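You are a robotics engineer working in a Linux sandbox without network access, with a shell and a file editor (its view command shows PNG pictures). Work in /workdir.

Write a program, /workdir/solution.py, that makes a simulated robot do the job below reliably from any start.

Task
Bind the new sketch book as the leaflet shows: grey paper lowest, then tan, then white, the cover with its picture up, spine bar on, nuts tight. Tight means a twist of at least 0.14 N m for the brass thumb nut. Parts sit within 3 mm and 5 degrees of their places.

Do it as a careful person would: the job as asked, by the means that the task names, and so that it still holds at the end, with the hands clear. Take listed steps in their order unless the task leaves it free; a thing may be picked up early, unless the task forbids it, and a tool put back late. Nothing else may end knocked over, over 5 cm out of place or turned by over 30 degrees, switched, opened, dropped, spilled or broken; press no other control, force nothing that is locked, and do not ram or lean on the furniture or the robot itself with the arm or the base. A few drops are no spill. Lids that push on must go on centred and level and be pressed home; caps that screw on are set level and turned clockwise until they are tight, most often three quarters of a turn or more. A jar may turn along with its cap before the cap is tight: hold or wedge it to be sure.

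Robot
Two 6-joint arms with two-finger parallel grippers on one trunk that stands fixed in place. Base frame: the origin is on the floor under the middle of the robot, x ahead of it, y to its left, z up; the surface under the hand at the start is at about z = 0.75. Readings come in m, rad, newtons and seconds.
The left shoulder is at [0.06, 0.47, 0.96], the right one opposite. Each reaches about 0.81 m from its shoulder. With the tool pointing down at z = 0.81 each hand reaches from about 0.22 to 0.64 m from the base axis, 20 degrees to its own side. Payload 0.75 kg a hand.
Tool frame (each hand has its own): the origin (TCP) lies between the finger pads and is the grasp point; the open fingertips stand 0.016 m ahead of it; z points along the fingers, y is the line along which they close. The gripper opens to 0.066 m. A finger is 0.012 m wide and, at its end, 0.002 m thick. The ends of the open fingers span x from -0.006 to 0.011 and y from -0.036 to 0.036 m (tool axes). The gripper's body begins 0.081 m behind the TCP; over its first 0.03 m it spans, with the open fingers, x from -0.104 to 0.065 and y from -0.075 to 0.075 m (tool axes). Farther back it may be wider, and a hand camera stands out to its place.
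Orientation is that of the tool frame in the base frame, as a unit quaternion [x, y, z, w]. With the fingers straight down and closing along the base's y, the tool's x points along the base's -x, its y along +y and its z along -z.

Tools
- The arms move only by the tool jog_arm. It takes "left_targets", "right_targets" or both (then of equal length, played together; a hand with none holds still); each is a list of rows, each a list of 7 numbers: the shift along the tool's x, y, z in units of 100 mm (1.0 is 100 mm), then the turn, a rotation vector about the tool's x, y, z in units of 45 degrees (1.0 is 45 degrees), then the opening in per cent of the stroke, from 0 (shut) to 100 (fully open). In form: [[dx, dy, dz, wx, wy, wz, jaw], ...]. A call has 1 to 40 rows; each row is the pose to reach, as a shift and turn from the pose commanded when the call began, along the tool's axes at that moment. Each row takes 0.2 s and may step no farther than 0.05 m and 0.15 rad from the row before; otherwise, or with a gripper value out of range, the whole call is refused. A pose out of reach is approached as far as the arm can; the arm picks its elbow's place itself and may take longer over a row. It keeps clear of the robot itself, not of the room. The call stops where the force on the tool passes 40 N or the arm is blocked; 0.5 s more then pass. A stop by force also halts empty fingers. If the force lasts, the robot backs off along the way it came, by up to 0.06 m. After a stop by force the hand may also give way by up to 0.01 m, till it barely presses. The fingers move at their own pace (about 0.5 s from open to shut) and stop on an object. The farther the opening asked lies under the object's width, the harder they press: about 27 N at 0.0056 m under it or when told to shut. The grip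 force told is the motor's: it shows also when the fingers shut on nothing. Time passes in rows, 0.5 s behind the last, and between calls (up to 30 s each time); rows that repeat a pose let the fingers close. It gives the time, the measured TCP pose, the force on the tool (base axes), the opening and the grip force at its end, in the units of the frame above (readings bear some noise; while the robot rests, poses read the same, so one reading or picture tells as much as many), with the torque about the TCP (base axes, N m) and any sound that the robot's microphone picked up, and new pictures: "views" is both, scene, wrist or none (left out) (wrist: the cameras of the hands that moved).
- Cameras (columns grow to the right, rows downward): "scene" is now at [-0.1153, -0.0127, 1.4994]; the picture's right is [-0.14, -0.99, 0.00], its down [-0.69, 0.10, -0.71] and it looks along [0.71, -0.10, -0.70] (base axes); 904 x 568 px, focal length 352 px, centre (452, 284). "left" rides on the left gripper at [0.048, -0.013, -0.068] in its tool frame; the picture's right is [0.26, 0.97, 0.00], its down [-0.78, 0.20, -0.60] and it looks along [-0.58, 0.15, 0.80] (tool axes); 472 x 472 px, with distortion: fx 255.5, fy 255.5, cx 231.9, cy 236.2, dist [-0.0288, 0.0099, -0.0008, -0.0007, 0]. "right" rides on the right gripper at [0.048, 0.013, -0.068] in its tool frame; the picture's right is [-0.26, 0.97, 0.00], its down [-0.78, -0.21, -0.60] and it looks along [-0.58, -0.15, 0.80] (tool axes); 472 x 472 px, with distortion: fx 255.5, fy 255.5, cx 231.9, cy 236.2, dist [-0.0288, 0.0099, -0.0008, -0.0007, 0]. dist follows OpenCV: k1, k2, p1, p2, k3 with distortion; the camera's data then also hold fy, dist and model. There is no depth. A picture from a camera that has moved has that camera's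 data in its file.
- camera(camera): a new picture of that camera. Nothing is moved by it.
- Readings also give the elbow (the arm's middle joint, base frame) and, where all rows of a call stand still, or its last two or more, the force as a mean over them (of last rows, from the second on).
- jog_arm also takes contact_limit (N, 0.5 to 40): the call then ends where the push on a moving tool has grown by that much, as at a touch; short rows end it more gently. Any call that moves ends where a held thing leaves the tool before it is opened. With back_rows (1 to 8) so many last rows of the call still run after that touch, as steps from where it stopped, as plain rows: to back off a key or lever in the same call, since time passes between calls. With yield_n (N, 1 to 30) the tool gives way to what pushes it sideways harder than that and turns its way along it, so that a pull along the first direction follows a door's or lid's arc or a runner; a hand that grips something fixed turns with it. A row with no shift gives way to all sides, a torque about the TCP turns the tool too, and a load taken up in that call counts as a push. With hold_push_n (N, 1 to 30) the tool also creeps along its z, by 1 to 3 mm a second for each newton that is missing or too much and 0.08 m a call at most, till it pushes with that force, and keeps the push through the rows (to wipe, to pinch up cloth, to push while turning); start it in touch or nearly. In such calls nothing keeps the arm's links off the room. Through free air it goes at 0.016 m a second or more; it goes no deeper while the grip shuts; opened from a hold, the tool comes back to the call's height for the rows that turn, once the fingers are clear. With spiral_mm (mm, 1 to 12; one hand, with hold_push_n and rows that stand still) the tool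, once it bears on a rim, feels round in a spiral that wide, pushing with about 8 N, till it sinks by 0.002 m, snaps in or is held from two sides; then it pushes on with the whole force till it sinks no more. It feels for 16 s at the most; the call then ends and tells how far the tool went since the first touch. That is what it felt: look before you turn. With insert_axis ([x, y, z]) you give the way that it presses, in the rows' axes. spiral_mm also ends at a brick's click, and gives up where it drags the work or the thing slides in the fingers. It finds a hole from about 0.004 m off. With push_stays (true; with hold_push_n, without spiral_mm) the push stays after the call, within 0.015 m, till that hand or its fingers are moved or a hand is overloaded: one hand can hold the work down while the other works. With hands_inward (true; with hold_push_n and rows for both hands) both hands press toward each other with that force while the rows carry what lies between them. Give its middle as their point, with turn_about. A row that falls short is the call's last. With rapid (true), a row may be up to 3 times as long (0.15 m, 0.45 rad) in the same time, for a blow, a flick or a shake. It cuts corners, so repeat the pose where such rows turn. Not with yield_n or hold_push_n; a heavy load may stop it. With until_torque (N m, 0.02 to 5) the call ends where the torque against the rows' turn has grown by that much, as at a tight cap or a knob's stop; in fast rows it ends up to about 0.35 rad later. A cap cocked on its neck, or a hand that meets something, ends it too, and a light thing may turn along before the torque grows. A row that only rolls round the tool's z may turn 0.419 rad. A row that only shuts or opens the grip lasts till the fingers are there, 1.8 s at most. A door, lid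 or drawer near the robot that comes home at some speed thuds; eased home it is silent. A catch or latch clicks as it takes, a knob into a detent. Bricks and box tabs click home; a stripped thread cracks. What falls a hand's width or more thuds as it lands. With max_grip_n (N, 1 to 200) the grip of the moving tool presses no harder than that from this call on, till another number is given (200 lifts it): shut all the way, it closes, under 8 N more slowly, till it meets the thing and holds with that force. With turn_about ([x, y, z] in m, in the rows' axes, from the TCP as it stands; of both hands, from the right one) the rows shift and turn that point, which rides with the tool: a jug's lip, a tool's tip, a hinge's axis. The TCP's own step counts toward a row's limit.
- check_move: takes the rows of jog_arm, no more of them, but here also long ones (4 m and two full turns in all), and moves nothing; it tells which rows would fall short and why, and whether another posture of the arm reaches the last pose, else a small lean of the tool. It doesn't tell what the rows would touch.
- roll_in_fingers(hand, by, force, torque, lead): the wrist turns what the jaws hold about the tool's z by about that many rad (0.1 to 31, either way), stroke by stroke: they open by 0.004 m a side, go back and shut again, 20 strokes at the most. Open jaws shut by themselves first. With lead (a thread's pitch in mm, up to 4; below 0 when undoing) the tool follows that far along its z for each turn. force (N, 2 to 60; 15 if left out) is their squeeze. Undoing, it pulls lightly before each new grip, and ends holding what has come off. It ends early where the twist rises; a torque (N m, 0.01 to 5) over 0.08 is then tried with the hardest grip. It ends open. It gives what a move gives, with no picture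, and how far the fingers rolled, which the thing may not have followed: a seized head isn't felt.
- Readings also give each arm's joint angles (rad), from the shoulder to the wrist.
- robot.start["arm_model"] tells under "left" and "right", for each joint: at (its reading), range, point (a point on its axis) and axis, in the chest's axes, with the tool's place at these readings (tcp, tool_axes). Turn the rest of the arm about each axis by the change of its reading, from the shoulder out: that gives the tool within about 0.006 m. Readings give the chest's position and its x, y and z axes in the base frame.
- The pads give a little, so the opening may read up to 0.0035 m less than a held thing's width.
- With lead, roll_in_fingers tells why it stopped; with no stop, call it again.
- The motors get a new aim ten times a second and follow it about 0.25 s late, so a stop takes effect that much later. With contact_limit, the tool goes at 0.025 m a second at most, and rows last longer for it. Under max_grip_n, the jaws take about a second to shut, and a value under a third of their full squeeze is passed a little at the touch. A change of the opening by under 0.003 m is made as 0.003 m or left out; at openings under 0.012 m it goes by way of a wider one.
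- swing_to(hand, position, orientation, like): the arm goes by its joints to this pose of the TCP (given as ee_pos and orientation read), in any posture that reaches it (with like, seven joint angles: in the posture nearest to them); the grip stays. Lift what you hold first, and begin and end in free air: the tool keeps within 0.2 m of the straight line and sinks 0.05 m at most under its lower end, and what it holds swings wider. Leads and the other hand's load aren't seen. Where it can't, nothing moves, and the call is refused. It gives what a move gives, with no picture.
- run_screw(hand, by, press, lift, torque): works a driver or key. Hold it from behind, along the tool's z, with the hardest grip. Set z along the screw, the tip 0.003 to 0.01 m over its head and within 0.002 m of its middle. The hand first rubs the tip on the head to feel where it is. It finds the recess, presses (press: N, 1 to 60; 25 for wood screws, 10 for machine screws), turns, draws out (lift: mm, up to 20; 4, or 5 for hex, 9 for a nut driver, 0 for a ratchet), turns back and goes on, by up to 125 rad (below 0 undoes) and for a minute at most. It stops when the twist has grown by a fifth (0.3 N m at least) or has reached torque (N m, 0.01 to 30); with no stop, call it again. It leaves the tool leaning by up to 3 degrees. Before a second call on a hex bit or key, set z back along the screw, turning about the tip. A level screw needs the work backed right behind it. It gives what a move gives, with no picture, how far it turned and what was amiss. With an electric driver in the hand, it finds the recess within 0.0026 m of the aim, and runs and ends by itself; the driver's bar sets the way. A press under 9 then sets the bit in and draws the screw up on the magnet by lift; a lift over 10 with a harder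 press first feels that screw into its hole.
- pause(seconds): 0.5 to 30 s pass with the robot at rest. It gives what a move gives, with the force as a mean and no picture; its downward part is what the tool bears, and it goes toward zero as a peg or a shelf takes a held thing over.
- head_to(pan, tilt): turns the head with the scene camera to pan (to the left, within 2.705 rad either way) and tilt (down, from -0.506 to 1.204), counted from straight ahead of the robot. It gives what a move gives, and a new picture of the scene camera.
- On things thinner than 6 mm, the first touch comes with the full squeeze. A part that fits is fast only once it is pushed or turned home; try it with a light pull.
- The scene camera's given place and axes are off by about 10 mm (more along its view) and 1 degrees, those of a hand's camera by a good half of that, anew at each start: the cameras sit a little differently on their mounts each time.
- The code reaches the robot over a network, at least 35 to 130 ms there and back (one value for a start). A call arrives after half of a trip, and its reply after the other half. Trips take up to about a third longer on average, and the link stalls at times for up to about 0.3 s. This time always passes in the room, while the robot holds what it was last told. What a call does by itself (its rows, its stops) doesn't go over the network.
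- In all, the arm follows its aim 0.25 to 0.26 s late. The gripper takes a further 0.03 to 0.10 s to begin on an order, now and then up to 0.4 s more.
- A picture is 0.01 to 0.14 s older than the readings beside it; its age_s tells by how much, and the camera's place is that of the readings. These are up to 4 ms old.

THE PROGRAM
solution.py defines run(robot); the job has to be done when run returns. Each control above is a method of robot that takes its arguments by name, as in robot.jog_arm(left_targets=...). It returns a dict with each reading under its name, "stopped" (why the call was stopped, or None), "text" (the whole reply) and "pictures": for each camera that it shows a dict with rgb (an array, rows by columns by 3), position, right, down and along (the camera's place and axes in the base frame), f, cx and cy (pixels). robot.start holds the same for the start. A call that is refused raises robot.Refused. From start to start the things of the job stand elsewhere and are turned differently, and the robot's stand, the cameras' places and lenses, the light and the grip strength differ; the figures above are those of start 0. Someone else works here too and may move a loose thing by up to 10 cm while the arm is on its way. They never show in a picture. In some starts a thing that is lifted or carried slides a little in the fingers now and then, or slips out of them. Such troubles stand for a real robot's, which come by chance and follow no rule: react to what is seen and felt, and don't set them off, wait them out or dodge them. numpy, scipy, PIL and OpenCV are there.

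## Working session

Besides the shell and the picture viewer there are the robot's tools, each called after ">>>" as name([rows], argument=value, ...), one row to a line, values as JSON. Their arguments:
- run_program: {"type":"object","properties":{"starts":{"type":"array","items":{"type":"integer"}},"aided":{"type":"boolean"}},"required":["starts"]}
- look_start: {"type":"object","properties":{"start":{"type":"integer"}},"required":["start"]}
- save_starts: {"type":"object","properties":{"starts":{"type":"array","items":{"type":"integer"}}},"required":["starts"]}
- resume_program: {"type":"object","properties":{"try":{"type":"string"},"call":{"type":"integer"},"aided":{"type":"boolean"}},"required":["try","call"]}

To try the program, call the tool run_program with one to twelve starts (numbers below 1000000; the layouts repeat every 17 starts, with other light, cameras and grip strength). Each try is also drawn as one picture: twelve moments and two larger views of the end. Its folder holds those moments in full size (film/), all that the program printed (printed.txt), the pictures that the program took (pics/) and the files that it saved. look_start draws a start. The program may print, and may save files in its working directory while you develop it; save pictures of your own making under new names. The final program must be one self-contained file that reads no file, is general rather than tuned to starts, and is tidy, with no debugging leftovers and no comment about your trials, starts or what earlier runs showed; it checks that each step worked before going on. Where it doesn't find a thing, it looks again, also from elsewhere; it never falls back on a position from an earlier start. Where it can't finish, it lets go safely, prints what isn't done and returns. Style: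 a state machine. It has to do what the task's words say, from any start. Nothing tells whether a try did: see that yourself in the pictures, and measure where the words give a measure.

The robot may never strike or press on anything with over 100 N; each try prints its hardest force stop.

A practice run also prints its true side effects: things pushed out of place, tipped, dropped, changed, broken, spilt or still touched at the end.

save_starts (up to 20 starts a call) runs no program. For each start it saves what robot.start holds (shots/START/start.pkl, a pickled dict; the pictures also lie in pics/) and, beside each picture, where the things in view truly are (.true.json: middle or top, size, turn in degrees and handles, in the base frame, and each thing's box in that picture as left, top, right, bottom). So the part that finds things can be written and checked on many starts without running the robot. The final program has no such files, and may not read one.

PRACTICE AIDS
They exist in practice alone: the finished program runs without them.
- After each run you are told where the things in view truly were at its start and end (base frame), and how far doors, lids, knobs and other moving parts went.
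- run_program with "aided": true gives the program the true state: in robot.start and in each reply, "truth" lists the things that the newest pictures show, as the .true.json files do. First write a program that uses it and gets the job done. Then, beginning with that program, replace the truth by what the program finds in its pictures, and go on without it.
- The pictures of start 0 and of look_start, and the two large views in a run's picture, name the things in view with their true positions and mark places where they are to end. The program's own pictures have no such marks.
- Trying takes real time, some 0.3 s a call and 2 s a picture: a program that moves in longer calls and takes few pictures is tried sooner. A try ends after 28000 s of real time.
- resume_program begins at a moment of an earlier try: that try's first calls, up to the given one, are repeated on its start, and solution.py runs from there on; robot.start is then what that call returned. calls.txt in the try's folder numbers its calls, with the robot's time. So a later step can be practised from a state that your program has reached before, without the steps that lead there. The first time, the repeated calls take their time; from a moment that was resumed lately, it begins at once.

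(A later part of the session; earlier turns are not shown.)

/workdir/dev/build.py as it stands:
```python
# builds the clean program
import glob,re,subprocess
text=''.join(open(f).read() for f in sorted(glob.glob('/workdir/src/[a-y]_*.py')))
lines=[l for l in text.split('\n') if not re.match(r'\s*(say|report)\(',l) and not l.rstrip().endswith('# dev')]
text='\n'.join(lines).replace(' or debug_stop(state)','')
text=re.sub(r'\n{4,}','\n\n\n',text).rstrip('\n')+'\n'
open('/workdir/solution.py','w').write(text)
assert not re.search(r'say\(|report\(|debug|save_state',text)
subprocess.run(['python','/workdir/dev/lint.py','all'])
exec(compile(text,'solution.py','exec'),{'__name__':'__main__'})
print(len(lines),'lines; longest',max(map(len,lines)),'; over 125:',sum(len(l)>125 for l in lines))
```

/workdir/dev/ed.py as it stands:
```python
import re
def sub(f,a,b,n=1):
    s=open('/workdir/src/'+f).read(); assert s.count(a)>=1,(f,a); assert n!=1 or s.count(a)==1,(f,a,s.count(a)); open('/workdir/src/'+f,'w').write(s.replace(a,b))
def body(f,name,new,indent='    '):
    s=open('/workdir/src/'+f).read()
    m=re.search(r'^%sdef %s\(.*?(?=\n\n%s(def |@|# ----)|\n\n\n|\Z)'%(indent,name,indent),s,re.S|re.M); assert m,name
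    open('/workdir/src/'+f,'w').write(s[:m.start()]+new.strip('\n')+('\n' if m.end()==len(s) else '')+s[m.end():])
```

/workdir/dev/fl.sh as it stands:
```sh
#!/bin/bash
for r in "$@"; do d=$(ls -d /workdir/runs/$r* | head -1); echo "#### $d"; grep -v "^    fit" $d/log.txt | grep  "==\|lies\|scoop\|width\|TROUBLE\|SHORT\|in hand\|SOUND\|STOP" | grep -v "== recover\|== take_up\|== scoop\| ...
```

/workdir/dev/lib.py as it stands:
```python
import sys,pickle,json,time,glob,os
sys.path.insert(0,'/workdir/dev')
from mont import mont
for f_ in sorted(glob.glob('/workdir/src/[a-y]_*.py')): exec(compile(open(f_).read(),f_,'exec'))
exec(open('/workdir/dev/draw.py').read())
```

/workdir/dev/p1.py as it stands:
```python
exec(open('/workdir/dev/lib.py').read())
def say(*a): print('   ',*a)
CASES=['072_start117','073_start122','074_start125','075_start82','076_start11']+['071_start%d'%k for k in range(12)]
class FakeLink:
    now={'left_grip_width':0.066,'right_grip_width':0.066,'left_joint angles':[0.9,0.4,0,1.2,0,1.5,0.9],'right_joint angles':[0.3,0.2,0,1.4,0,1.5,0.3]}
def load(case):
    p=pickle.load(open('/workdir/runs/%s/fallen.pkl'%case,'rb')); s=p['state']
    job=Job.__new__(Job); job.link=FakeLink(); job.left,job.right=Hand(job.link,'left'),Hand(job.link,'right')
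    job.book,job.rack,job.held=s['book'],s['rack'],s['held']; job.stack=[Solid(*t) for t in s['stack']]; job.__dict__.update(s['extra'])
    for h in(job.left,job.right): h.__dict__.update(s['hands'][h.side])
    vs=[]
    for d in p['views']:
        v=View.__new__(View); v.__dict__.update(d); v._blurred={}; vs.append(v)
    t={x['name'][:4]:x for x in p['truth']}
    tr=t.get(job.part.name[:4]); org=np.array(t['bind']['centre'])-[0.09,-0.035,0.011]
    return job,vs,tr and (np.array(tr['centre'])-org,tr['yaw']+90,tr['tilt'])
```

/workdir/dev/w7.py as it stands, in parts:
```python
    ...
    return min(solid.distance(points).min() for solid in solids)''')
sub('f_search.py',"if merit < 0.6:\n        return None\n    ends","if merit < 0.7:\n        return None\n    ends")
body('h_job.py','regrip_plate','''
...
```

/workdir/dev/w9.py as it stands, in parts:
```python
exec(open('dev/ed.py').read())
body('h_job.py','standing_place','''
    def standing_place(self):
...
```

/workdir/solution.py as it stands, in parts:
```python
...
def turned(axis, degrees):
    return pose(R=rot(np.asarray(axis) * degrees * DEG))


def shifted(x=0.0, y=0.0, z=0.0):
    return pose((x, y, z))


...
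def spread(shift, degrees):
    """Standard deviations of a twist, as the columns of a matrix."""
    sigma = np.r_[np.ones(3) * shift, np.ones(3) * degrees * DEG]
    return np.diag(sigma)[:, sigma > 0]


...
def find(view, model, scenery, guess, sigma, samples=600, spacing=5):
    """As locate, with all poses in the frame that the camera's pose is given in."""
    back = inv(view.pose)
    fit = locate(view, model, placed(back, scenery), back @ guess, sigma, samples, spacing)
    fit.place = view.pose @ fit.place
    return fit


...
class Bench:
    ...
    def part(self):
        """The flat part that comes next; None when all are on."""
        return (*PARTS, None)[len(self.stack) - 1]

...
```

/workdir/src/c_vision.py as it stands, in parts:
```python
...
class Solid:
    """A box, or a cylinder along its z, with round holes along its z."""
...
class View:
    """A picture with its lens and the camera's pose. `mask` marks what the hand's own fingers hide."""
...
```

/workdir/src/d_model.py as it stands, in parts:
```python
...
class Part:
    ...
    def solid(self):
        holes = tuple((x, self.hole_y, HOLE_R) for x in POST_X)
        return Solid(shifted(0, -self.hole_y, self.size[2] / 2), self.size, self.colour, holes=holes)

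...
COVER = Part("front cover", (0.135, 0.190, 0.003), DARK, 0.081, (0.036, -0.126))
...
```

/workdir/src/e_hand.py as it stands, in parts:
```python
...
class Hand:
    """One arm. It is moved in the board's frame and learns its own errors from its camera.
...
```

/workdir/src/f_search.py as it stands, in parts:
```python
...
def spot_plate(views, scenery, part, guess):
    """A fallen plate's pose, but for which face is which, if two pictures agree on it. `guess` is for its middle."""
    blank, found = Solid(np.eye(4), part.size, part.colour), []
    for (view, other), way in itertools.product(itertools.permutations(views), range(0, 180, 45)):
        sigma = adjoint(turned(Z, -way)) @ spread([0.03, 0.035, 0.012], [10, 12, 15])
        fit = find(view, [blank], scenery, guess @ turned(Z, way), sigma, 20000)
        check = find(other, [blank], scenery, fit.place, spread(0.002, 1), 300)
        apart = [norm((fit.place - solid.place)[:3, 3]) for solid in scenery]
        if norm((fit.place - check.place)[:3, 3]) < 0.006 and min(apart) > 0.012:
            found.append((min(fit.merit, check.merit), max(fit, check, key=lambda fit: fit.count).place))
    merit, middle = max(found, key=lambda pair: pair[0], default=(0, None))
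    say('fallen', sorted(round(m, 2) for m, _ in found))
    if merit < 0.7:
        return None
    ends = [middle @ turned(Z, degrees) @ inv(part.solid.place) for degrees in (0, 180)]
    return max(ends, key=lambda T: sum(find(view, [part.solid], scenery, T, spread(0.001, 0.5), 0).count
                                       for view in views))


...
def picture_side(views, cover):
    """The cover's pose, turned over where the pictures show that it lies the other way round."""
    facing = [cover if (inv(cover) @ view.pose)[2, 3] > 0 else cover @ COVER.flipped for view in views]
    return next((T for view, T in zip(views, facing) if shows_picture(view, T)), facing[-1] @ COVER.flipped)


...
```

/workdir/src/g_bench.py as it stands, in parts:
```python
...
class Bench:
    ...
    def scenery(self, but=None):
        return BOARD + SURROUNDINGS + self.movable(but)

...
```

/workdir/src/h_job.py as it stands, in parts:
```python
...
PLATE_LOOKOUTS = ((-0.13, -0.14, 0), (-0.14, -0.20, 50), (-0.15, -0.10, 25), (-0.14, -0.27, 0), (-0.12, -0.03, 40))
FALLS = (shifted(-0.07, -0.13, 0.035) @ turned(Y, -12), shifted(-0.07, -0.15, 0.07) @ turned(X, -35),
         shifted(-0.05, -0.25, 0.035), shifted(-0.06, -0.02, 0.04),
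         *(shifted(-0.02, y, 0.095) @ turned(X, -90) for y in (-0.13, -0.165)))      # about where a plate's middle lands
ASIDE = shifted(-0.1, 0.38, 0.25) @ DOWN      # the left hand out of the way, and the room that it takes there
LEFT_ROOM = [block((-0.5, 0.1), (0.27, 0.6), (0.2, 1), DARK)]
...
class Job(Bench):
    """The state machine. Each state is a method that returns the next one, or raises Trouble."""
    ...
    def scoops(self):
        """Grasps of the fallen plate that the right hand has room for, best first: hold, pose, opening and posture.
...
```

```bash
cd /workdir && N=18 dev/fl.sh 105 106; grep "seated" runs/105*/log.txt; grep fallen runs/106*/log.txt | sed 's/np.float64//g' | head -12
```

```text
#### /workdir/runs/105_start83
[242 354s] == wipe_plate
[248 364s] TROUBLE the front cover had to be wiped into its place
[257 374s] == find_plate
[262 383s] lies [-4.2 -112.6 38.2 | 4.4 -0.5 9.0]
[262 383s] scoop 37 [-62. -75.] -45 pitch 30 [ 0.6  0.5  2.5 -0.5 -1.   1.6]
[270 401s] width 0.0136
[271 404s] width 0.002
[271 404s] == raise_plate
[273 410s] == bring_plate
[275 410s] in hand [-0.9 7.0 0.1 | -0.1 0.2 3.7] 0.74 [-66.2 -78.2   1.1]
[275 410s] == regrip_plate
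[283 432s] width 0.002 32.7 [-1.8 -1.3 0.0 | -0.1 -0.3 0.6]
[284 434s] == raise_plate
[286 440s] == bring_plate
[288 440s] in hand [-0.8 2.1 -0.0 | 0.3 0.6 -0.2] 0.72 [ -29.3 -129.8    0.7]
[289 444s] == thread_part
[320 460s] == release_plate
#### /workdir/runs/106_start63
[148 216s] == find_plate
[156 226s] lies [-34.5 -54.4 43.5 | -179.5 -0.3 -0.6]
[156 226s] scoop 49 [-61. -77.] -60 pitch 30 [ 1.3  1.2  0.8 -1.   1.5  0.6]
[167 244s] width 0.0075
[168 248s] width 0.002
[168 248s] == raise_plate
[171 260s] == bring_plate
[173 260s] in hand [7.8 -7.5 -6.0 | -0.8 0.4 -0.8] 0.99 [-67.4 -70.5   6.1]
[173 260s] == regrip_plate
[182 283s] width 0.002 30.3 [2.3 1.0 0.7 | -0.3 0.5 -0.5]
[183 286s] == raise_plate
[186 296s] == bring_plate
[188 296s] in hand [3.9 -7.0 -6.7 | -1.2 0.0 -0.7] 0.97 [ -34.4 -117.2    6.7]
[189 300s] == thread_part
[203 307s] == release_plate
[251 367s] seated [-0.6 -0.1 3.0 | 1.7 -0.9 0.3] 0.41
[254 370s] seated [-0.2 2.4 -6.4 | -6.4 0.2 -0.1] 0.38
[257 374s] seated [-0.1 0.3 2.1 | 1.2 -0.3 -0.0] 0.42
[324 467s] seated [-0.9 -1.6 0.0 | 0.2 0.1 -0.2] 0.9
[156 226s] fallen [(0.3), (0.5), (0.95), (0.95), (0.95), (0.98), (0.98)]
```

```bash
cd /workdir && for r in 105_start83 106_start63; do grep -v "^    fit" runs/$r/log.txt | head -12 | cut -c1-150; sed -n 1,400p runs/$r/calls.txt | grep -A7 "^\(242\|148\) " | tr '\n' ';' | cut -c1-330; echo; done; grep "truth" runs/104_start63/log.txt | uniq -f3 | cut -c1-100 | head
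```

```text
[242 354s] == wipe_plate
[245 359s]      truth fron[0.422, -0.198, 0.803] y-80.0 t4
[248 364s] TROUBLE the front cover had to be wiped into its place
[248 364s] == recover
[248 364s] == take_up
[248 364s] == check_part
[251 367s]      truth fron[0.421, -0.202, 0.803] y-81.0 t4
[251 367s] posts [0.8 -4.0 0.0 | 0.0 0.0 0.1] 0.72
[251 367s] seated [-0.6 -0.1 3.0 | 1.7 -0.9 0.3] 0.41
[251 367s] colour [243. 244. 229.] [np.float64(1.54), np.float64(0.22)]
[254 370s]      truth fron[0.421, -0.202, 0.803] y-81.0 t4
[254 370s]    not placed
148 215.2 s jog_arm;149 215.2 s camera;150 216.9 s jog_arm;151 218.3 s jog_arm;152 219.2 s jog_arm;153 219.9 s jog_arm;154 221.0 s jog_arm;155 221.1 s camera;--;242 354.5 s camera;243 357.9 s jog_arm;244 359.1 s jog_arm;245 359.1 s camera;246 360.7 s jog_arm;247 362.3 s jog_arm;248 363.5 s jog_arm;249 364.5 s jog_arm;

[148 216s] == find_plate
[152 222s] route [ 0.8  0.1  1.6 -0.   1.5  0.9] [ 0.8  0.2  1.3 -0.   1.6  1. ] [ 0.9  0.4  1.  -0.   1.7  1.1] room 40 scatter 0.00
[154 224s]      truth fron[0.441, 0.001, 0.806] y90.0 t180
[154 224s] route [ 0.9  0.5  1.1 -0.   1.7  1.1] [ 0.9  0.3  1.2 -0.   1.6  0.6] [ 0.9  0.2  1.3 -0.   1.6  0.1] room 40 scatter 0.00
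[156 226s]      truth fron[0.441, 0.001, 0.806] y90.0 t180
[156 226s] fallen [np.float64(0.3), np.float64(0.5), np.float64(0.95), np.float64(0.95), np.float64(0.95), np.float64(0.98), np.float64(0.98)]
[156 226s] picture 30.202972 32.157917
[156 226s] picture 34.4139 36.44368
[156 226s] lies [-34.5 -54.4 43.5 | -179.5 -0.3 -0.6]
[156 226s] == scoop_plate
[156 226s] scoop 49 [-61. -77.] -60 pitch 30 [ 1.3  1.2  0.8 -1.   1.5  0.6]
[156 226s] route [ 0.9  0.3  1.3 -0.   1.6  0.1] [ 1.1  0.6  1.  -0.5  1.6  0.3] [ 1.3  1.   0.7 -1.   1.7  0.5] room 40 scatter 0.00
148 216.1 s camera;149 219.9 s jog_arm;150 220.7 s jog_arm;151 221.6 s jog_arm;152 222.4 s jog_arm;153 223.9 s jog_arm;154 224.0 s camera;155 226.5 s jog_arm;

[1 176s]      truth back[0.475, 0.055, 0.804] y-90.0 t0 spin[0.465, 0.23, 0.776] y-90.0 t0 bras[0.52
[7 189s]      truth fron[0.446, -0.079, 0.857] y160.0 t90
```

View /workdir/runs/105_start83/film.png

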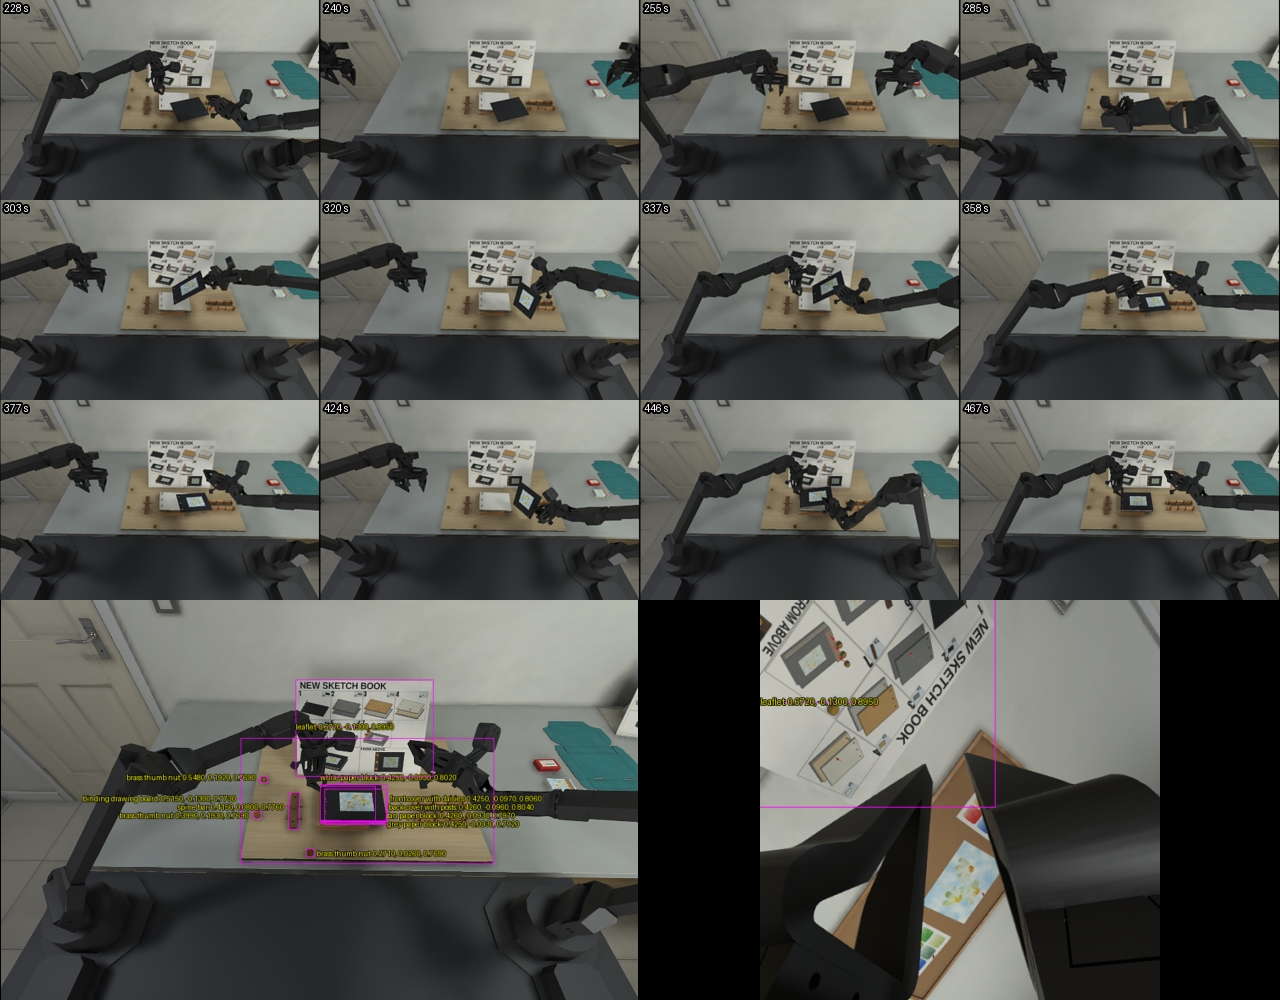

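```bash
cd /workdir && cat > dev/p12.py <<'EOF'
exec(open('/workdir/dev/p1.py').read())
d='/workdir/runs/104_start63/'
s,name=pickle.load(open(d+'state029.pkl','rb'))
job=Job.__new__(Job); job.link=FakeLink(); job.left,job.right=Hand(job.link,'left'),Hand(job.link,'right')
job.book,job.rack,job.held=s['book'],s['rack'],s['held']; job.stack=[Solid(*t) for t in s['stack']]; job.__dict__.update(s['extra'])
for h in(job.left,job.right): h.__dict__.update(s['hands'][h.side])
F=pickle.load(open(d+'fits.pkl','rb')); vs={}
for f in F:
    if len(f['model'])==1 and f['a'] and f['a'][0]==20000 or (len(f['model'])==1 and f['a'] and f['a'][0]==300 and f['n']>13):
        if f['n'] not in vs:
            v=View.__new__(View); v.__dict__.update(pickle.load(open(d+'v%03d.pkl'%f['n'],'rb'))); v.pose=f['pose']; v.mask=np.unpackbits(f['mask'])[:472*472].reshape(472,472); v._blurred={}; vs[f['n']]=v
ns=sorted(vs)[:5]; print(ns)
say=lambda *a: print('   ',*[np.round(x,2).tolist() if isinstance(x,list) else x for x in a])
for a,b in zip(ns,ns[1:]):
    for g in FALLS[-2:]:
        T=spot_plate([vs[a],vs[b]],job.scenery(),COVER,g)
        if T is not None:
            T=picture_side([vs[a],vs[b]],T); print(a,b,(T@COVER.solid.place).round(3)[:3]); job.loose=T; print([1 for _ in itertools.islice(job.scoops(),2)]); break
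    else: print(a,b,None)
EOF
OMP_NUM_THREADS=1 python dev/p12.py 2>&1 | sed 's/np.float64//g' | tail -40
```

```text
[13, 14, 15, 16, 17]
    fallen [0.01, 0.02, 0.04, 0.04, 0.07, 0.77, 0.82, 0.84]
    picture 101.501465 106.44366
    picture 25.647427 25.092512
13 14 [[-1.     0.002  0.006 -0.029]
 [ 0.006  0.002  1.    -0.134]
 [ 0.002  1.    -0.002  0.095]]
[]
    fallen [0.02, 0.03, 0.03, 0.03, 0.61, 0.77, 0.78, 0.9]
    picture 26.330818 26.042892
    picture 102.693146 50.399006
14 15 [[ 1.    -0.003  0.003 -0.03 ]
 [-0.003 -0.     1.    -0.134]
 [-0.003 -1.    -0.     0.096]]
    scoop 49 [ -62. -135.] -45 pitch 0 [ 1.1  0.4  1.7  2.2 -0.9 -1.3]
    scoop 49 [ -62. -115.] -45 pitch 0 [ 1.1  0.4  1.7  2.1 -0.9 -1.2]
[1, 1]
    fallen [0.0, -0.0, 0.02, 0.03, 0.06, 0.31, 0.84, 0.9]
    picture 117.30378 107.86601
    picture 22.735767 22.455984
15 16 [[-1.     0.011  0.011 -0.032]
 [ 0.011 -0.003  1.    -0.134]
 [ 0.011  1.     0.002  0.097]]
[]
    fallen [0.0, 0.0, 0.0, 0.03, 0.03, 0.8, 0.82]
    picture 22.751036 22.295238
    picture 107.4824 108.59043
16 17 [[ 1.     0.001 -0.009 -0.029]
 [-0.009  0.002 -1.    -0.135]
 [-0.001  1.     0.002  0.096]]
[]
```

```bash
cd /workdir && python - <<'EOF'
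exec(open('dev/ed.py').read())
sub('f_search.py','''    return max(ends, key=lambda T: sum(find(view, [part.solid], scenery, T, spread(0.001, 0.5), 0).count
                                       for view in views))
''','''    if abs(middle[2, 1]) > 0.95:        # it has slid straight down, and stands as it did in the rack
        return min(ends, key=lambda T: T[2, 3])
    return max(ends, key=lambda T: sum(find(view, [part.solid], scenery, T, spread(0.001, 0.5), 0).count
                                       for view in views))
''')
sub('h_job.py','''FALLS = (shifted(-0.07, -0.13, 0.035) @ turned(Y, -12), shifted(-0.07, -0.15, 0.07) @ turned(X, -35),
         shifted(-0.05, -0.25, 0.035), shifted(-0.06, -0.02, 0.04),
         *(shifted(-0.02, y, 0.095) @ turned(X, -90) for y in (-0.13, -0.165)))      # about where a plate's middle lands
''','''# About where the middle of a plate lands that slips out of the fingers.
FALLS = (shifted(-0.07, -0.13, 0.035) @ turned(Y, -12), shifted(-0.07, -0.15, 0.07) @ turned(X, -35),
         shifted(-0.05, -0.25, 0.035), shifted(-0.06, -0.02, 0.04),
         *(shifted(-0.02, y, 0.095) @ turned(X, -90) for y in (-0.13, -0.165)))
''')
EOF
OMP_NUM_THREADS=1 python dev/p12.py 2>&1 | grep -v "fallen\|picture" | sed 's/np.float64//g' | tail -24; python dev/build.py; awk 'length>120' solution.py; wc -l solution.py
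```

```text
13 14 [[ 1.    -0.002  0.006 -0.029]
 [-0.006 -0.002  1.    -0.134]
 [-0.002 -1.    -0.002  0.095]]
    scoop 49 [ -62. -135.] -45 pitch 0 [ 1.1  0.4  1.7  2.2 -0.9 -1.3]
    scoop 49 [ -62. -115.] -45 pitch 0 [ 1.1  0.5  1.7  2.1 -0.9 -1.2]
[1, 1]
14 15 [[ 1.    -0.003  0.003 -0.03 ]
 [-0.003 -0.     1.    -0.134]
 [-0.003 -1.    -0.     0.096]]
    scoop 49 [ -62. -135.] -45 pitch 0 [ 1.1  0.4  1.7  2.2 -0.9 -1.3]
    scoop 49 [ -62. -115.] -45 pitch 0 [ 1.1  0.4  1.7  2.1 -0.9 -1.2]
[1, 1]
15 16 [[ 1.    -0.011  0.011 -0.032]
 [-0.011  0.003  1.    -0.134]
 [-0.011 -1.     0.002  0.097]]
    scoop 49 [ -62. -135.] -45 pitch 0 [ 1.1  0.4  1.7  2.2 -0.9 -1.3]
    scoop 49 [ -62. -115.] -45 pitch 0 [ 1.1  0.4  1.7  2.1 -0.9 -1.2]
[1, 1]
16 17 [[ 1.    -0.001  0.009 -0.029]
 [-0.009 -0.002  1.    -0.135]
 [-0.001 -1.    -0.002  0.096]]
    scoop 49 [ -62. -135.] -45 pitch 0 [ 1.1  0.4  1.7  2.2 -0.9 -1.3]
    scoop 49 [ -62. -115.] -45 pitch 0 [ 1.1  0.5  1.7  2.1 -0.9 -1.2]
[1, 1]
unused local across measure
unused local along measure
unused local base slopes
unused local share hand_skin
unused local M backward
unused local axis within_reach
unused local points fits
unused local q learn_place
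unused local body route
unused local least route
unused local labels spot_nuts
unused local walnut spot_bar
unused local a shows_hole
unused local way resting_nut
unused local y read_rack
unused local grid shows_picture
unused local obstacles choose
unused local way nudge
unused local scenery scoops
unused local middle rake_nut
unused local blocked rake_nut
unused: ['run']
unused attrs: []
2222 lines; longest 120 ; over 125: 0
2221 solution.py
```

```bash
cd /workdir && cp solution.py dev/final_v4.py && cp -r src src_old12 && grep -n "say(\|pickle\|open(\|# dev\|truth" solution.py | head
```

```text
(no output)
```

>>> run_program(starts=[129,130,131,132,133,134,135,136,137,138,139,140])

```text
start 129: the program ran to its end; ended at 1042 s after 748 calls; force stops 0; side effects: none; picture: runs/107_start129/film.png
truly, at the start (base frame, m): back cover with posts middle [0.425, 0.005, 0.804], turned -90.0 degrees; grey paper block middle [0.415, -0.245, 0.86], turned 161.0 degrees; tan paper block middle [0.415, -0.335, 0.86], turned 138.0 degrees; white paper block middle [0.415, -0.2, 0.86], turned 146.0 degrees; front cover with daisies middle [0.415, -0.288, 0.863], turned 90.0 degrees; spine bar middle [0.415, 0.18, 0.776], turned -90.0 degrees; brass thumb nut middle [0.331, 0.315, 0.769], turned -77.0 degrees; brass thumb nut middle [0.49, 0.364, 0.756], turned -13.0 degrees; brass thumb nut middle [0.557, 0.277, 0.769], turned 32.0 degrees; binding drawing board middle [0.515, -0.03, 0.773], turned -90.0 degrees; leaflet middle [0.672, -0.03, 0.895], turned -90.0 degrees
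truly, at the end (base frame, m): back cover with posts middle [0.423, 0.008, 0.804], turned -90.0 degrees; grey paper block middle [0.423, 0.009, 0.792], turned -91.0 degrees; tan paper block middle [0.423, 0.01, 0.797], turned -91.0 degrees; white paper block middle [0.423, 0.01, 0.802], turned -90.0 degrees; front cover with daisies middle [0.423, 0.008, 0.806], turned -90.0 degrees; spine bar middle [0.423, 0.089, 0.811], turned -91.0 degrees; brass thumb nut middle [0.471, 0.089, 0.821], turned -158.0 degrees; brass thumb nut middle [0.424, 0.089, 0.821], turned -70.0 degrees; brass thumb nut middle [0.377, 0.089, 0.821], turned 12.0 degrees; binding drawing board middle [0.513, -0.028, 0.773], turned -90.0 degrees
carry_nut: the left arm was stopped: stopped in row 5 (left hand): the held thing left the tool; the commanded pose is now the measured one
study_nut: a nut isn't where it was seen
carry_nut: the left arm was stopped: stopped in row 7 (left hand): the held thing left the tool; the commanded pose is now the measured one
The sketch book is bound.

start 130: the program ran to its end; ended at 804 s after 575 calls; force stops 0; side effects: none; picture: runs/107_start130/film.png
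truly, at the start (base frame, m): back cover with posts middle [0.425, 0.055, 0.804], turned -90.0 degrees; grey paper block middle [0.415, -0.195, 0.86], turned 159.0 degrees; tan paper block middle [0.415, -0.285, 0.86], turned 137.0 degrees; white paper block middle [0.415, -0.15, 0.86], turned 145.0 degrees; front cover with daisies middle [0.415, -0.238, 0.863], turned 90.0 degrees; spine bar middle [0.415, 0.23, 0.776], turned -90.0 degrees; brass thumb nut middle [0.353, 0.359, 0.769], turned 59.0 degrees; brass thumb nut middle [0.497, 0.192, 0.769], turned -27.0 degrees; brass thumb nut middle [0.456, 0.358, 0.769], turned -6.0 degrees; binding drawing board middle [0.515, 0.02, 0.773], turned -90.0 degrees; leaflet middle [0.672, 0.02, 0.895], turned -90.0 degrees
truly, at the end (base frame, m): grey paper block middle [0.424, 0.058, 0.792], turned -91.0 degrees; tan paper block middle [0.425, 0.058, 0.797], turned -90.0 degrees; white paper block middle [0.423, 0.058, 0.802], turned -91.0 degrees; front cover with daisies middle [0.424, 0.056, 0.806], turned -91.0 degrees; spine bar middle [0.425, 0.138, 0.811], turned -91.0 degrees; brass thumb nut middle [0.472, 0.137, 0.821], turned 27.0 degrees; brass thumb nut middle [0.378, 0.137, 0.821], turned -13.0 degrees; brass thumb nut middle [0.425, 0.137, 0.821], turned -39.0 degrees; daisy card set middle [0.54, -0.657, 0.759], turned -93.0 degrees; red paint tin middle [0.64, -0.657, 0.76], turned -87.0 degrees
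The sketch book is bound.

start 131: the program ran to its end; ended at 791 s after 554 calls; force stops 0; side effects: none; picture: runs/107_start131/film.png
truly, at the start (base frame, m): back cover with posts middle [0.475, 0.055, 0.804], turned -90.0 degrees; grey paper block middle [0.465, -0.195, 0.86], turned 162.0 degrees; tan paper block middle [0.465, -0.285, 0.86], turned 140.0 degrees; white paper block middle [0.465, -0.15, 0.86], turned 148.0 degrees; front cover with daisies middle [0.465, -0.238, 0.863], turned 90.0 degrees; spine bar middle [0.465, 0.23, 0.776], turned -90.0 degrees; brass thumb nut middle [0.528, 0.352, 0.769], turned -152.0 degrees; brass thumb nut middle [0.308, 0.177, 0.769], turned -160.0 degrees; brass thumb nut middle [0.512, 0.278, 0.769], turned 89.0 degrees; binding drawing board middle [0.565, 0.02, 0.773], turned -90.0 degrees; leaflet middle [0.722, 0.02, 0.895], turned -90.0 degrees; daisy card set middle [0.59, -0.657, 0.759], turned -93.0 degrees
truly, at the end (base frame, m): back cover with posts middle [0.474, 0.057, 0.804], turned -90.0 degrees; grey paper block middle [0.475, 0.059, 0.792], turned -90.0 degrees; tan paper block middle [0.475, 0.059, 0.797], turned -90.0 degrees; white paper block middle [0.474, 0.06, 0.802], turned -90.0 degrees; front cover with daisies middle [0.474, 0.058, 0.806], turned -90.0 degrees; spine bar middle [0.474, 0.138, 0.811], turned -90.0 degrees; brass thumb nut middle [0.521, 0.138, 0.821], turned 108.0 degrees; brass thumb nut middle [0.427, 0.139, 0.821], turned 148.0 degrees; brass thumb nut middle [0.474, 0.138, 0.821], turned 34.0 degrees; daisy card set middle [0.59, -0.657, 0.759], turned -93.0 degrees; red paint tin middle [0.69, -0.657, 0.76], turned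 -87.0 degrees
wipe_plate: the grey paper had to be wiped into its place
The sketch book is bound.

start 132: the program ran to its end; ended at 830 s after 606 calls; force stops 0; side effects: none; picture: runs/107_start132/film.png
truly, at the start (base frame, m): back cover with posts middle [0.475, 0.055, 0.804], turned -90.0 degrees; grey paper block middle [0.465, -0.195, 0.86], turned 163.0 degrees; tan paper block middle [0.465, -0.285, 0.86], turned 138.0 degrees; white paper block middle [0.465, -0.15, 0.86], turned 146.0 degrees; front cover with daisies middle [0.465, -0.238, 0.863], turned 90.0 degrees; spine bar middle [0.465, 0.23, 0.776], turned -90.0 degrees; brass thumb nut middle [0.496, 0.275, 0.769], turned 105.0 degrees; brass thumb nut middle [0.591, 0.108, 0.769], turned -78.0 degrees; brass thumb nut middle [0.555, 0.19, 0.769], turned 120.0 degrees; daisy card set middle [0.59, -0.657, 0.759], turned -93.0 degrees; binding drawing board middle [0.565, 0.02, 0.773], turned -90.0 degrees; red paint tin middle [0.69, -0.657, 0.76], turned -87.0 degrees
truly, at the end (base frame, m): grey paper block middle [0.475, 0.057, 0.792], turned -91.0 degrees; tan paper block middle [0.475, 0.058, 0.797], turned -91.0 degrees; white paper block middle [0.474, 0.057, 0.802], turned -91.0 degrees; front cover with daisies middle [0.474, 0.056, 0.806], turned -91.0 degrees; spine bar middle [0.476, 0.136, 0.811], turned -91.0 degrees; brass thumb nut middle [0.523, 0.136, 0.821], turned 67.0 degrees; brass thumb nut middle [0.476, 0.137, 0.821], turned -152.0 degrees; brass thumb nut middle [0.429, 0.137, 0.821], turned 26.0 degrees; daisy card set middle [0.59, -0.657, 0.759], turned -93.0 degrees; red paint tin middle [0.69, -0.657, 0.76], turned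 -87.0 degrees
seat_nut: the nut doesn't go onto its post
The sketch book is bound.

start 133: the program ran to its end; ended at 1975 s after 1027 calls; force stops 1, the hardest at 42 N; side effects: none; picture: runs/107_start133/film.png
truly, at the start (base frame, m): back cover with posts middle [0.475, 0.055, 0.804], turned -90.0 degrees; grey paper block middle [0.465, -0.195, 0.86], turned 163.0 degrees; tan paper block middle [0.465, -0.285, 0.86], turned 136.0 degrees; white paper block middle [0.465, -0.15, 0.86], turned 146.0 degrees; front cover with daisies middle [0.465, -0.238, 0.863], turned 90.0 degrees; spine bar middle [0.465, 0.23, 0.776], turned -90.0 degrees; brass thumb nut middle [0.291, 0.304, 0.76], turned 79.0 degrees; brass thumb nut middle [0.576, 0.158, 0.769], turned 20.0 degrees; brass thumb nut middle [0.632, 0.303, 0.769], turned -171.0 degrees; daisy card set middle [0.59, -0.657, 0.759], turned -93.0 degrees; binding drawing board middle [0.565, 0.02, 0.773], turned -90.0 degrees
truly, at the end (base frame, m): back cover with posts middle [0.474, 0.056, 0.804], turned -90.0 degrees; grey paper block middle [0.474, 0.058, 0.792], turned -90.0 degrees; tan paper block middle [0.475, 0.058, 0.797], turned -90.0 degrees; white paper block middle [0.474, 0.059, 0.802], turned -90.0 degrees; front cover with daisies middle [0.475, 0.057, 0.806], turned -90.0 degrees; spine bar middle [0.475, 0.137, 0.811], turned -91.0 degrees; brass thumb nut middle [0.579, 0.065, 0.769], turned 25.0 degrees; brass thumb nut middle [0.522, 0.137, 0.821], turned 126.0 degrees; binding drawing board middle [0.565, 0.02, 0.773], turned -90.0 degrees; leaflet middle [0.722, 0.02, 0.895], turned -90.0 degrees
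take_nut: the left arm was stopped: stopped in row 4 (left hand): the force on the tool passed its limit at 42 N (the readings are from after the stop) (hand on the robot's body); the commanded pose is now the measured one
rake_nut: the hand has no room to take a nut
right_nut: the left arm was stopped: stopped in row 6 (left hand): the held thing left the tool; the commanded pose is now the measured one
right_nut: the left arm was stopped: stopped in row 6 (left hand): the held thing left the tool; the commanded pose is now the measured one
rake_nut: the hand has no room to take a nut
rake_nut: the hand has no room to take a nut
rake_nut: the hand has no room to take a nut
rake_nut: the hand has no room to take a nut
rake_nut: the hand has no room to take a nut
rake_nut: the hand has no room to take a nut
rake_nut: the hand has no room to take a nut
rake_nut: the hand has no room to take a nut
rake_nut: the hand has no room to take a nut
rake_nut: the hand has no room to take a nut
rake_nut: the hand has no room to take a nut
rake_nut: the hand has no room to take a nut
rake_nut: the hand has no room to take a nut
rake_nut: the hand has no room to take a nut
rake_nut: the hand has no room to take a nut
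rake_nut: the hand has no room to take a nut
rake_nut: the hand has no room to take a nut
rake_nut: the hand has no room to take a nut
rake_nut: the hand has no room to take a nut
rake_nut: the hand has no room to take a nut
rake_nut: the hand has no room to take a nut
rake_nut: the hand has no room to take a nut
Not done: 2 of the nuts aren't tight.

start 134: the program ran to its end; ended at 756 s after 557 calls; force stops 0; side effects: none; picture: runs/107_start134/film.png
truly, at the start (base frame, m): back cover with posts middle [0.425, -0.095, 0.804], turned -90.0 degrees; grey paper block middle [0.415, -0.345, 0.86], turned 161.0 degrees; tan paper block middle [0.415, -0.435, 0.86], turned 139.0 degrees; white paper block middle [0.415, -0.3, 0.86], turned 147.0 degrees; front cover with daisies middle [0.415, -0.388, 0.863], turned 90.0 degrees; spine bar middle [0.415, 0.08, 0.776], turned -90.0 degrees; brass thumb nut middle [0.399, 0.193, 0.769], turned -132.0 degrees; brass thumb nut middle [0.548, 0.192, 0.769], turned -8.0 degrees; brass thumb nut middle [0.271, 0.026, 0.769], turned 164.0 degrees; binding drawing board middle [0.515, -0.13, 0.773], turned -90.0 degrees; leaflet middle [0.672, -0.13, 0.895], turned -90.0 degrees
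truly, at the end (base frame, m): back cover with posts middle [0.424, -0.095, 0.804], turned -91.0 degrees; grey paper block middle [0.424, -0.093, 0.792], turned -91.0 degrees; tan paper block middle [0.424, -0.093, 0.797], turned -91.0 degrees; white paper block middle [0.424, -0.093, 0.802], turned -91.0 degrees; front cover with daisies middle [0.424, -0.095, 0.806], turned -91.0 degrees; spine bar middle [0.426, -0.013, 0.811], turned -91.0 degrees; brass thumb nut middle [0.472, -0.014, 0.821], turned -150.0 degrees; brass thumb nut middle [0.378, -0.013, 0.821], turned -43.0 degrees; brass thumb nut middle [0.425, -0.014, 0.821], turned 175.0 degrees
The sketch book is bound.

start 135: the program ran to its end; ended at 803 s after 585 calls; force stops 0; side effects: none; picture: runs/107_start135/film.png
truly, at the start (base frame, m): back cover with posts middle [0.425, 0.005, 0.804], turned -90.0 degrees; grey paper block middle [0.415, -0.245, 0.86], turned 162.0 degrees; tan paper block middle [0.415, -0.335, 0.86], turned 139.0 degrees; white paper block middle [0.415, -0.2, 0.86], turned 147.0 degrees; front cover with daisies middle [0.415, -0.288, 0.863], turned 90.0 degrees; spine bar middle [0.415, 0.18, 0.776], turned -90.0 degrees; brass thumb nut middle [0.386, 0.263, 0.769], turned 30.0 degrees; brass thumb nut middle [0.544, 0.106, 0.769], turned 160.0 degrees; brass thumb nut middle [0.322, 0.269, 0.769], turned 11.0 degrees; binding drawing board middle [0.515, -0.03, 0.773], turned -90.0 degrees; leaflet middle [0.672, -0.03, 0.895], turned -90.0 degrees
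truly, at the end (base frame, m): back cover with posts middle [0.423, 0.008, 0.804], turned -90.0 degrees; grey paper block middle [0.424, 0.01, 0.792], turned -90.0 degrees; tan paper block middle [0.422, 0.01, 0.797], turned -91.0 degrees; white paper block middle [0.424, 0.01, 0.802], turned -90.0 degrees; front cover with daisies middle [0.423, 0.009, 0.806], turned -90.0 degrees; spine bar middle [0.423, 0.089, 0.811], turned -90.0 degrees; brass thumb nut middle [0.47, 0.089, 0.821], turned -21.0 degrees; brass thumb nut middle [0.423, 0.089, 0.821], turned 176.0 degrees; brass thumb nut middle [0.376, 0.089, 0.821], turned -45.0 degrees; daisy card set middle [0.54, -0.707, 0.759], turned -93.0 degrees; red paint tin middle [0.64, -0.707, 0.76], turned -87.0 degrees
study_nut: a nut isn't where it was seen
The sketch book is bound.

start 136: the program ran to its end; ended at 1210 s after 800 calls; force stops 0; side effects: none; picture: runs/107_start136/film.png
truly, at the start (base frame, m): back cover with posts middle [0.475, -0.045, 0.804], turned -90.0 degrees; grey paper block middle [0.465, -0.295, 0.86], turned 161.0 degrees; tan paper block middle [0.465, -0.385, 0.86], turned 139.0 degrees; white paper block middle [0.465, -0.25, 0.86], turned 147.0 degrees; front cover with daisies middle [0.465, -0.338, 0.863], turned 90.0 degrees; spine bar middle [0.465, 0.13, 0.776], turned -90.0 degrees; brass thumb nut middle [0.543, 0.226, 0.769], turned 48.0 degrees; brass thumb nut middle [0.502, 0.076, 0.769], turned -131.0 degrees; brass thumb nut middle [0.317, 0.269, 0.769], turned 124.0 degrees; binding drawing board middle [0.565, -0.08, 0.773], turned -90.0 degrees; daisy card set middle [0.59, -0.757, 0.759], turned -93.0 degrees; leaflet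 middle [0.722, -0.08, 0.895], turned -90.0 degrees
truly, at the end (base frame, m): back cover with posts middle [0.475, -0.043, 0.804], turned -90.0 degrees; grey paper block middle [0.474, -0.042, 0.792], turned -90.0 degrees; tan paper block middle [0.476, -0.041, 0.797], turned -90.0 degrees; white paper block middle [0.474, -0.041, 0.802], turned -91.0 degrees; front cover with daisies middle [0.475, -0.043, 0.806], turned -90.0 degrees; spine bar middle [0.476, 0.039, 0.811], turned -90.0 degrees; brass thumb nut middle [0.475, 0.038, 0.821], turned 55.0 degrees; brass thumb nut middle [0.522, 0.038, 0.821], turned -101.0 degrees; brass thumb nut middle [0.596, -0.027, 0.769], turned 40.0 degrees; binding drawing board middle [0.564, -0.079, 0.773], turned -90.0 degrees; leaflet middle [0.721, -0.078, 0.895], turned -90.0 degrees
turn_nut: the nut isn't seen on its post
study_nut: a nut isn't where it was seen
study_nut: a nut isn't where it was seen
study_nut: the hand has no room to look at a nut
study_nut: a nut isn't where it was seen
study_nut: a nut isn't where it was seen
study_nut: a nut isn't where it was seen
study_nut: a nut isn't where it was seen
study_nut: a nut isn't where it was seen
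study_nut: a nut isn't where it was seen
study_nut: a nut isn't where it was seen
study_nut: the hand has no room to look at a nut
study_nut: a nut isn't where it was seen
study_nut: a nut isn't where it was seen
study_nut: a nut isn't where it was seen
study_nut: a nut isn't where it was seen
study_nut: a nut isn't where it was seen
study_nut: a nut isn't where it was seen
study_nut: a nut isn't where it was seen
study_nut: the hand has no room to look at a nut
study_nut: a nut isn't where it was seen
study_nut: a nut isn't where it was seen
study_nut: a nut isn't where it was seen
study_nut: the hand has no room to look at a nut
study_nut: a nut isn't where it was seen
study_nut: a nut isn't where it was seen
Not done: 1 of the nuts aren't tight.

start 137: the program ran to its end; ended at 804 s after 593 calls; force stops 0; side effects: none; picture: runs/107_start137/film.png
truly, at the start (base frame, m): back cover with posts middle [0.425, -0.045, 0.804], turned -90.0 degrees; grey paper block middle [0.415, -0.295, 0.86], turned 161.0 degrees; tan paper block middle [0.415, -0.385, 0.86], turned 140.0 degrees; white paper block middle [0.415, -0.25, 0.86], turned 147.0 degrees; front cover with daisies middle [0.415, -0.338, 0.863], turned 90.0 degrees; spine bar middle [0.415, 0.13, 0.776], turned -90.0 degrees; brass thumb nut middle [0.387, 0.229, 0.769], turned -152.0 degrees; brass thumb nut middle [0.283, 0.224, 0.769], turned 30.0 degrees; brass thumb nut middle [0.513, 0.096, 0.769], turned -126.0 degrees; binding drawing board middle [0.515, -0.08, 0.773], turned -90.0 degrees; leaflet middle [0.672, -0.08, 0.895], turned -90.0 degrees
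truly, at the end (base frame, m): grey paper block middle [0.425, -0.042, 0.792], turned -91.0 degrees; tan paper block middle [0.426, -0.042, 0.797], turned -91.0 degrees; white paper block middle [0.424, -0.042, 0.802], turned -91.0 degrees; front cover with daisies middle [0.425, -0.044, 0.806], turned -91.0 degrees; spine bar middle [0.426, 0.038, 0.811], turned -90.0 degrees; brass thumb nut middle [0.426, 0.037, 0.821], turned -174.0 degrees; brass thumb nut middle [0.473, 0.037, 0.821], turned 20.0 degrees; brass thumb nut middle [0.379, 0.037, 0.821], turned -152.0 degrees; daisy card set middle [0.54, -0.757, 0.759], turned -93.0 degrees; red paint tin middle [0.64, -0.757, 0.76], turned -87.0 degrees
The sketch book is bound.

start 138: the program ran to its end; ended at 879 s after 668 calls; force stops 0; side effects: none; picture: runs/107_start138/film.png
truly, at the start (base frame, m): back cover with posts middle [0.525, 0.005, 0.804], turned -90.0 degrees; grey paper block middle [0.515, -0.245, 0.86], turned 165.0 degrees; tan paper block middle [0.515, -0.335, 0.86], turned 140.0 degrees; white paper block middle [0.515, -0.2, 0.86], turned 149.0 degrees; front cover with daisies middle [0.515, -0.288, 0.863], turned 90.0 degrees; spine bar middle [0.515, 0.18, 0.776], turned -90.0 degrees; brass thumb nut middle [0.56, 0.351, 0.756], turned 87.0 degrees; brass thumb nut middle [0.664, 0.227, 0.769], turned 48.0 degrees; brass thumb nut middle [0.408, 0.152, 0.769], turned 110.0 degrees; binding drawing board middle [0.615, -0.03, 0.773], turned -90.0 degrees; daisy card set middle [0.64, -0.707, 0.759], turned -93.0 degrees
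truly, at the end (base frame, m): grey paper block middle [0.525, 0.009, 0.792], turned -91.0 degrees; tan paper block middle [0.526, 0.009, 0.797], turned -90.0 degrees; white paper block middle [0.525, 0.009, 0.802], turned -91.0 degrees; front cover with daisies middle [0.525, 0.007, 0.806], turned -91.0 degrees; spine bar middle [0.526, 0.089, 0.811], turned -91.0 degrees; brass thumb nut middle [0.527, 0.088, 0.821], turned 131.0 degrees; brass thumb nut middle [0.48, 0.089, 0.821], turned 37.0 degrees; brass thumb nut middle [0.574, 0.088, 0.821], turned 113.0 degrees; daisy card set middle [0.64, -0.707, 0.759], turned -93.0 degrees; red paint tin middle [0.74, -0.707, 0.76], turned -87.0 degrees
The sketch book is bound.

start 139: the program ran to its end; ended at 777 s after 527 calls; force stops 0; side effects: none; picture: runs/107_start139/film.png
truly, at the start (base frame, m): back cover with posts middle [0.475, 0.055, 0.804], turned -90.0 degrees; grey paper block middle [0.465, -0.195, 0.86], turned 164.0 degrees; tan paper block middle [0.465, -0.285, 0.86], turned 144.0 degrees; white paper block middle [0.465, -0.15, 0.86], turned 151.0 degrees; front cover with daisies middle [0.465, -0.238, 0.863], turned 90.0 degrees; spine bar middle [0.465, 0.23, 0.776], turned -90.0 degrees; brass thumb nut middle [0.35, 0.334, 0.769], turned -21.0 degrees; brass thumb nut middle [0.342, 0.218, 0.769], turned -161.0 degrees; brass thumb nut middle [0.311, 0.311, 0.769], turned -99.0 degrees; binding drawing board middle [0.565, 0.02, 0.773], turned -90.0 degrees
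truly, at the end (base frame, m): grey paper block middle [0.473, 0.058, 0.792], turned -90.0 degrees; tan paper block middle [0.474, 0.059, 0.797], turned -90.0 degrees; white paper block middle [0.472, 0.059, 0.802], turned -91.0 degrees; front cover with daisies middle [0.473, 0.057, 0.806], turned -90.0 degrees; spine bar middle [0.474, 0.138, 0.811], turned -91.0 degrees; brass thumb nut middle [0.474, 0.138, 0.821], turned -41.0 degrees; brass thumb nut middle [0.427, 0.138, 0.821], turned -166.0 degrees; brass thumb nut middle [0.521, 0.138, 0.821], turned -106.0 degrees; daisy card set middle [0.59, -0.657, 0.759], turned -93.0 degrees; red paint tin middle [0.69, -0.657, 0.76], turned -87.0 degrees
The sketch book is bound.

start 140: the program ran to its end; ended at 916 s after 684 calls; force stops 0; side effects: none; picture: runs/107_start140/film.png
truly, at the start (base frame, m): back cover with posts middle [0.475, 0.005, 0.804], turned -90.0 degrees; grey paper block middle [0.465, -0.245, 0.86], turned -122.0 degrees; tan paper block middle [0.465, -0.335, 0.86], turned -113.0 degrees; white paper block middle [0.465, -0.2, 0.86], turned -116.0 degrees; front cover with daisies middle [0.465, -0.288, 0.863], turned 90.0 degrees; spine bar middle [0.465, 0.18, 0.776], turned -90.0 degrees; brass thumb nut middle [0.296, 0.127, 0.759], turned -132.0 degrees; brass thumb nut middle [0.552, 0.381, 0.756], turned -78.0 degrees; brass thumb nut middle [0.459, 0.352, 0.756], turned 2.0 degrees; binding drawing board middle [0.565, -0.03, 0.773], turned -90.0 degrees; leaflet middle [0.722, -0.03, 0.895], turned -90.0 degrees
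truly, at the end (base frame, m): grey paper block middle [0.471, 0.01, 0.792], turned -90.0 degrees; tan paper block middle [0.473, 0.011, 0.797], turned -89.0 degrees; white paper block middle [0.47, 0.011, 0.802], turned -91.0 degrees; front cover with daisies middle [0.472, 0.008, 0.806], turned -90.0 degrees; spine bar middle [0.472, 0.09, 0.811], turned -90.0 degrees; brass thumb nut middle [0.472, 0.09, 0.821], turned 163.0 degrees; brass thumb nut middle [0.425, 0.09, 0.821], turned -120.0 degrees; brass thumb nut middle [0.519, 0.09, 0.821], turned 153.0 degrees; daisy card set middle [0.59, -0.707, 0.759], turned -93.0 degrees; red paint tin middle [0.69, -0.707, 0.76], turned -87.0 degrees
The sketch book is bound.
```

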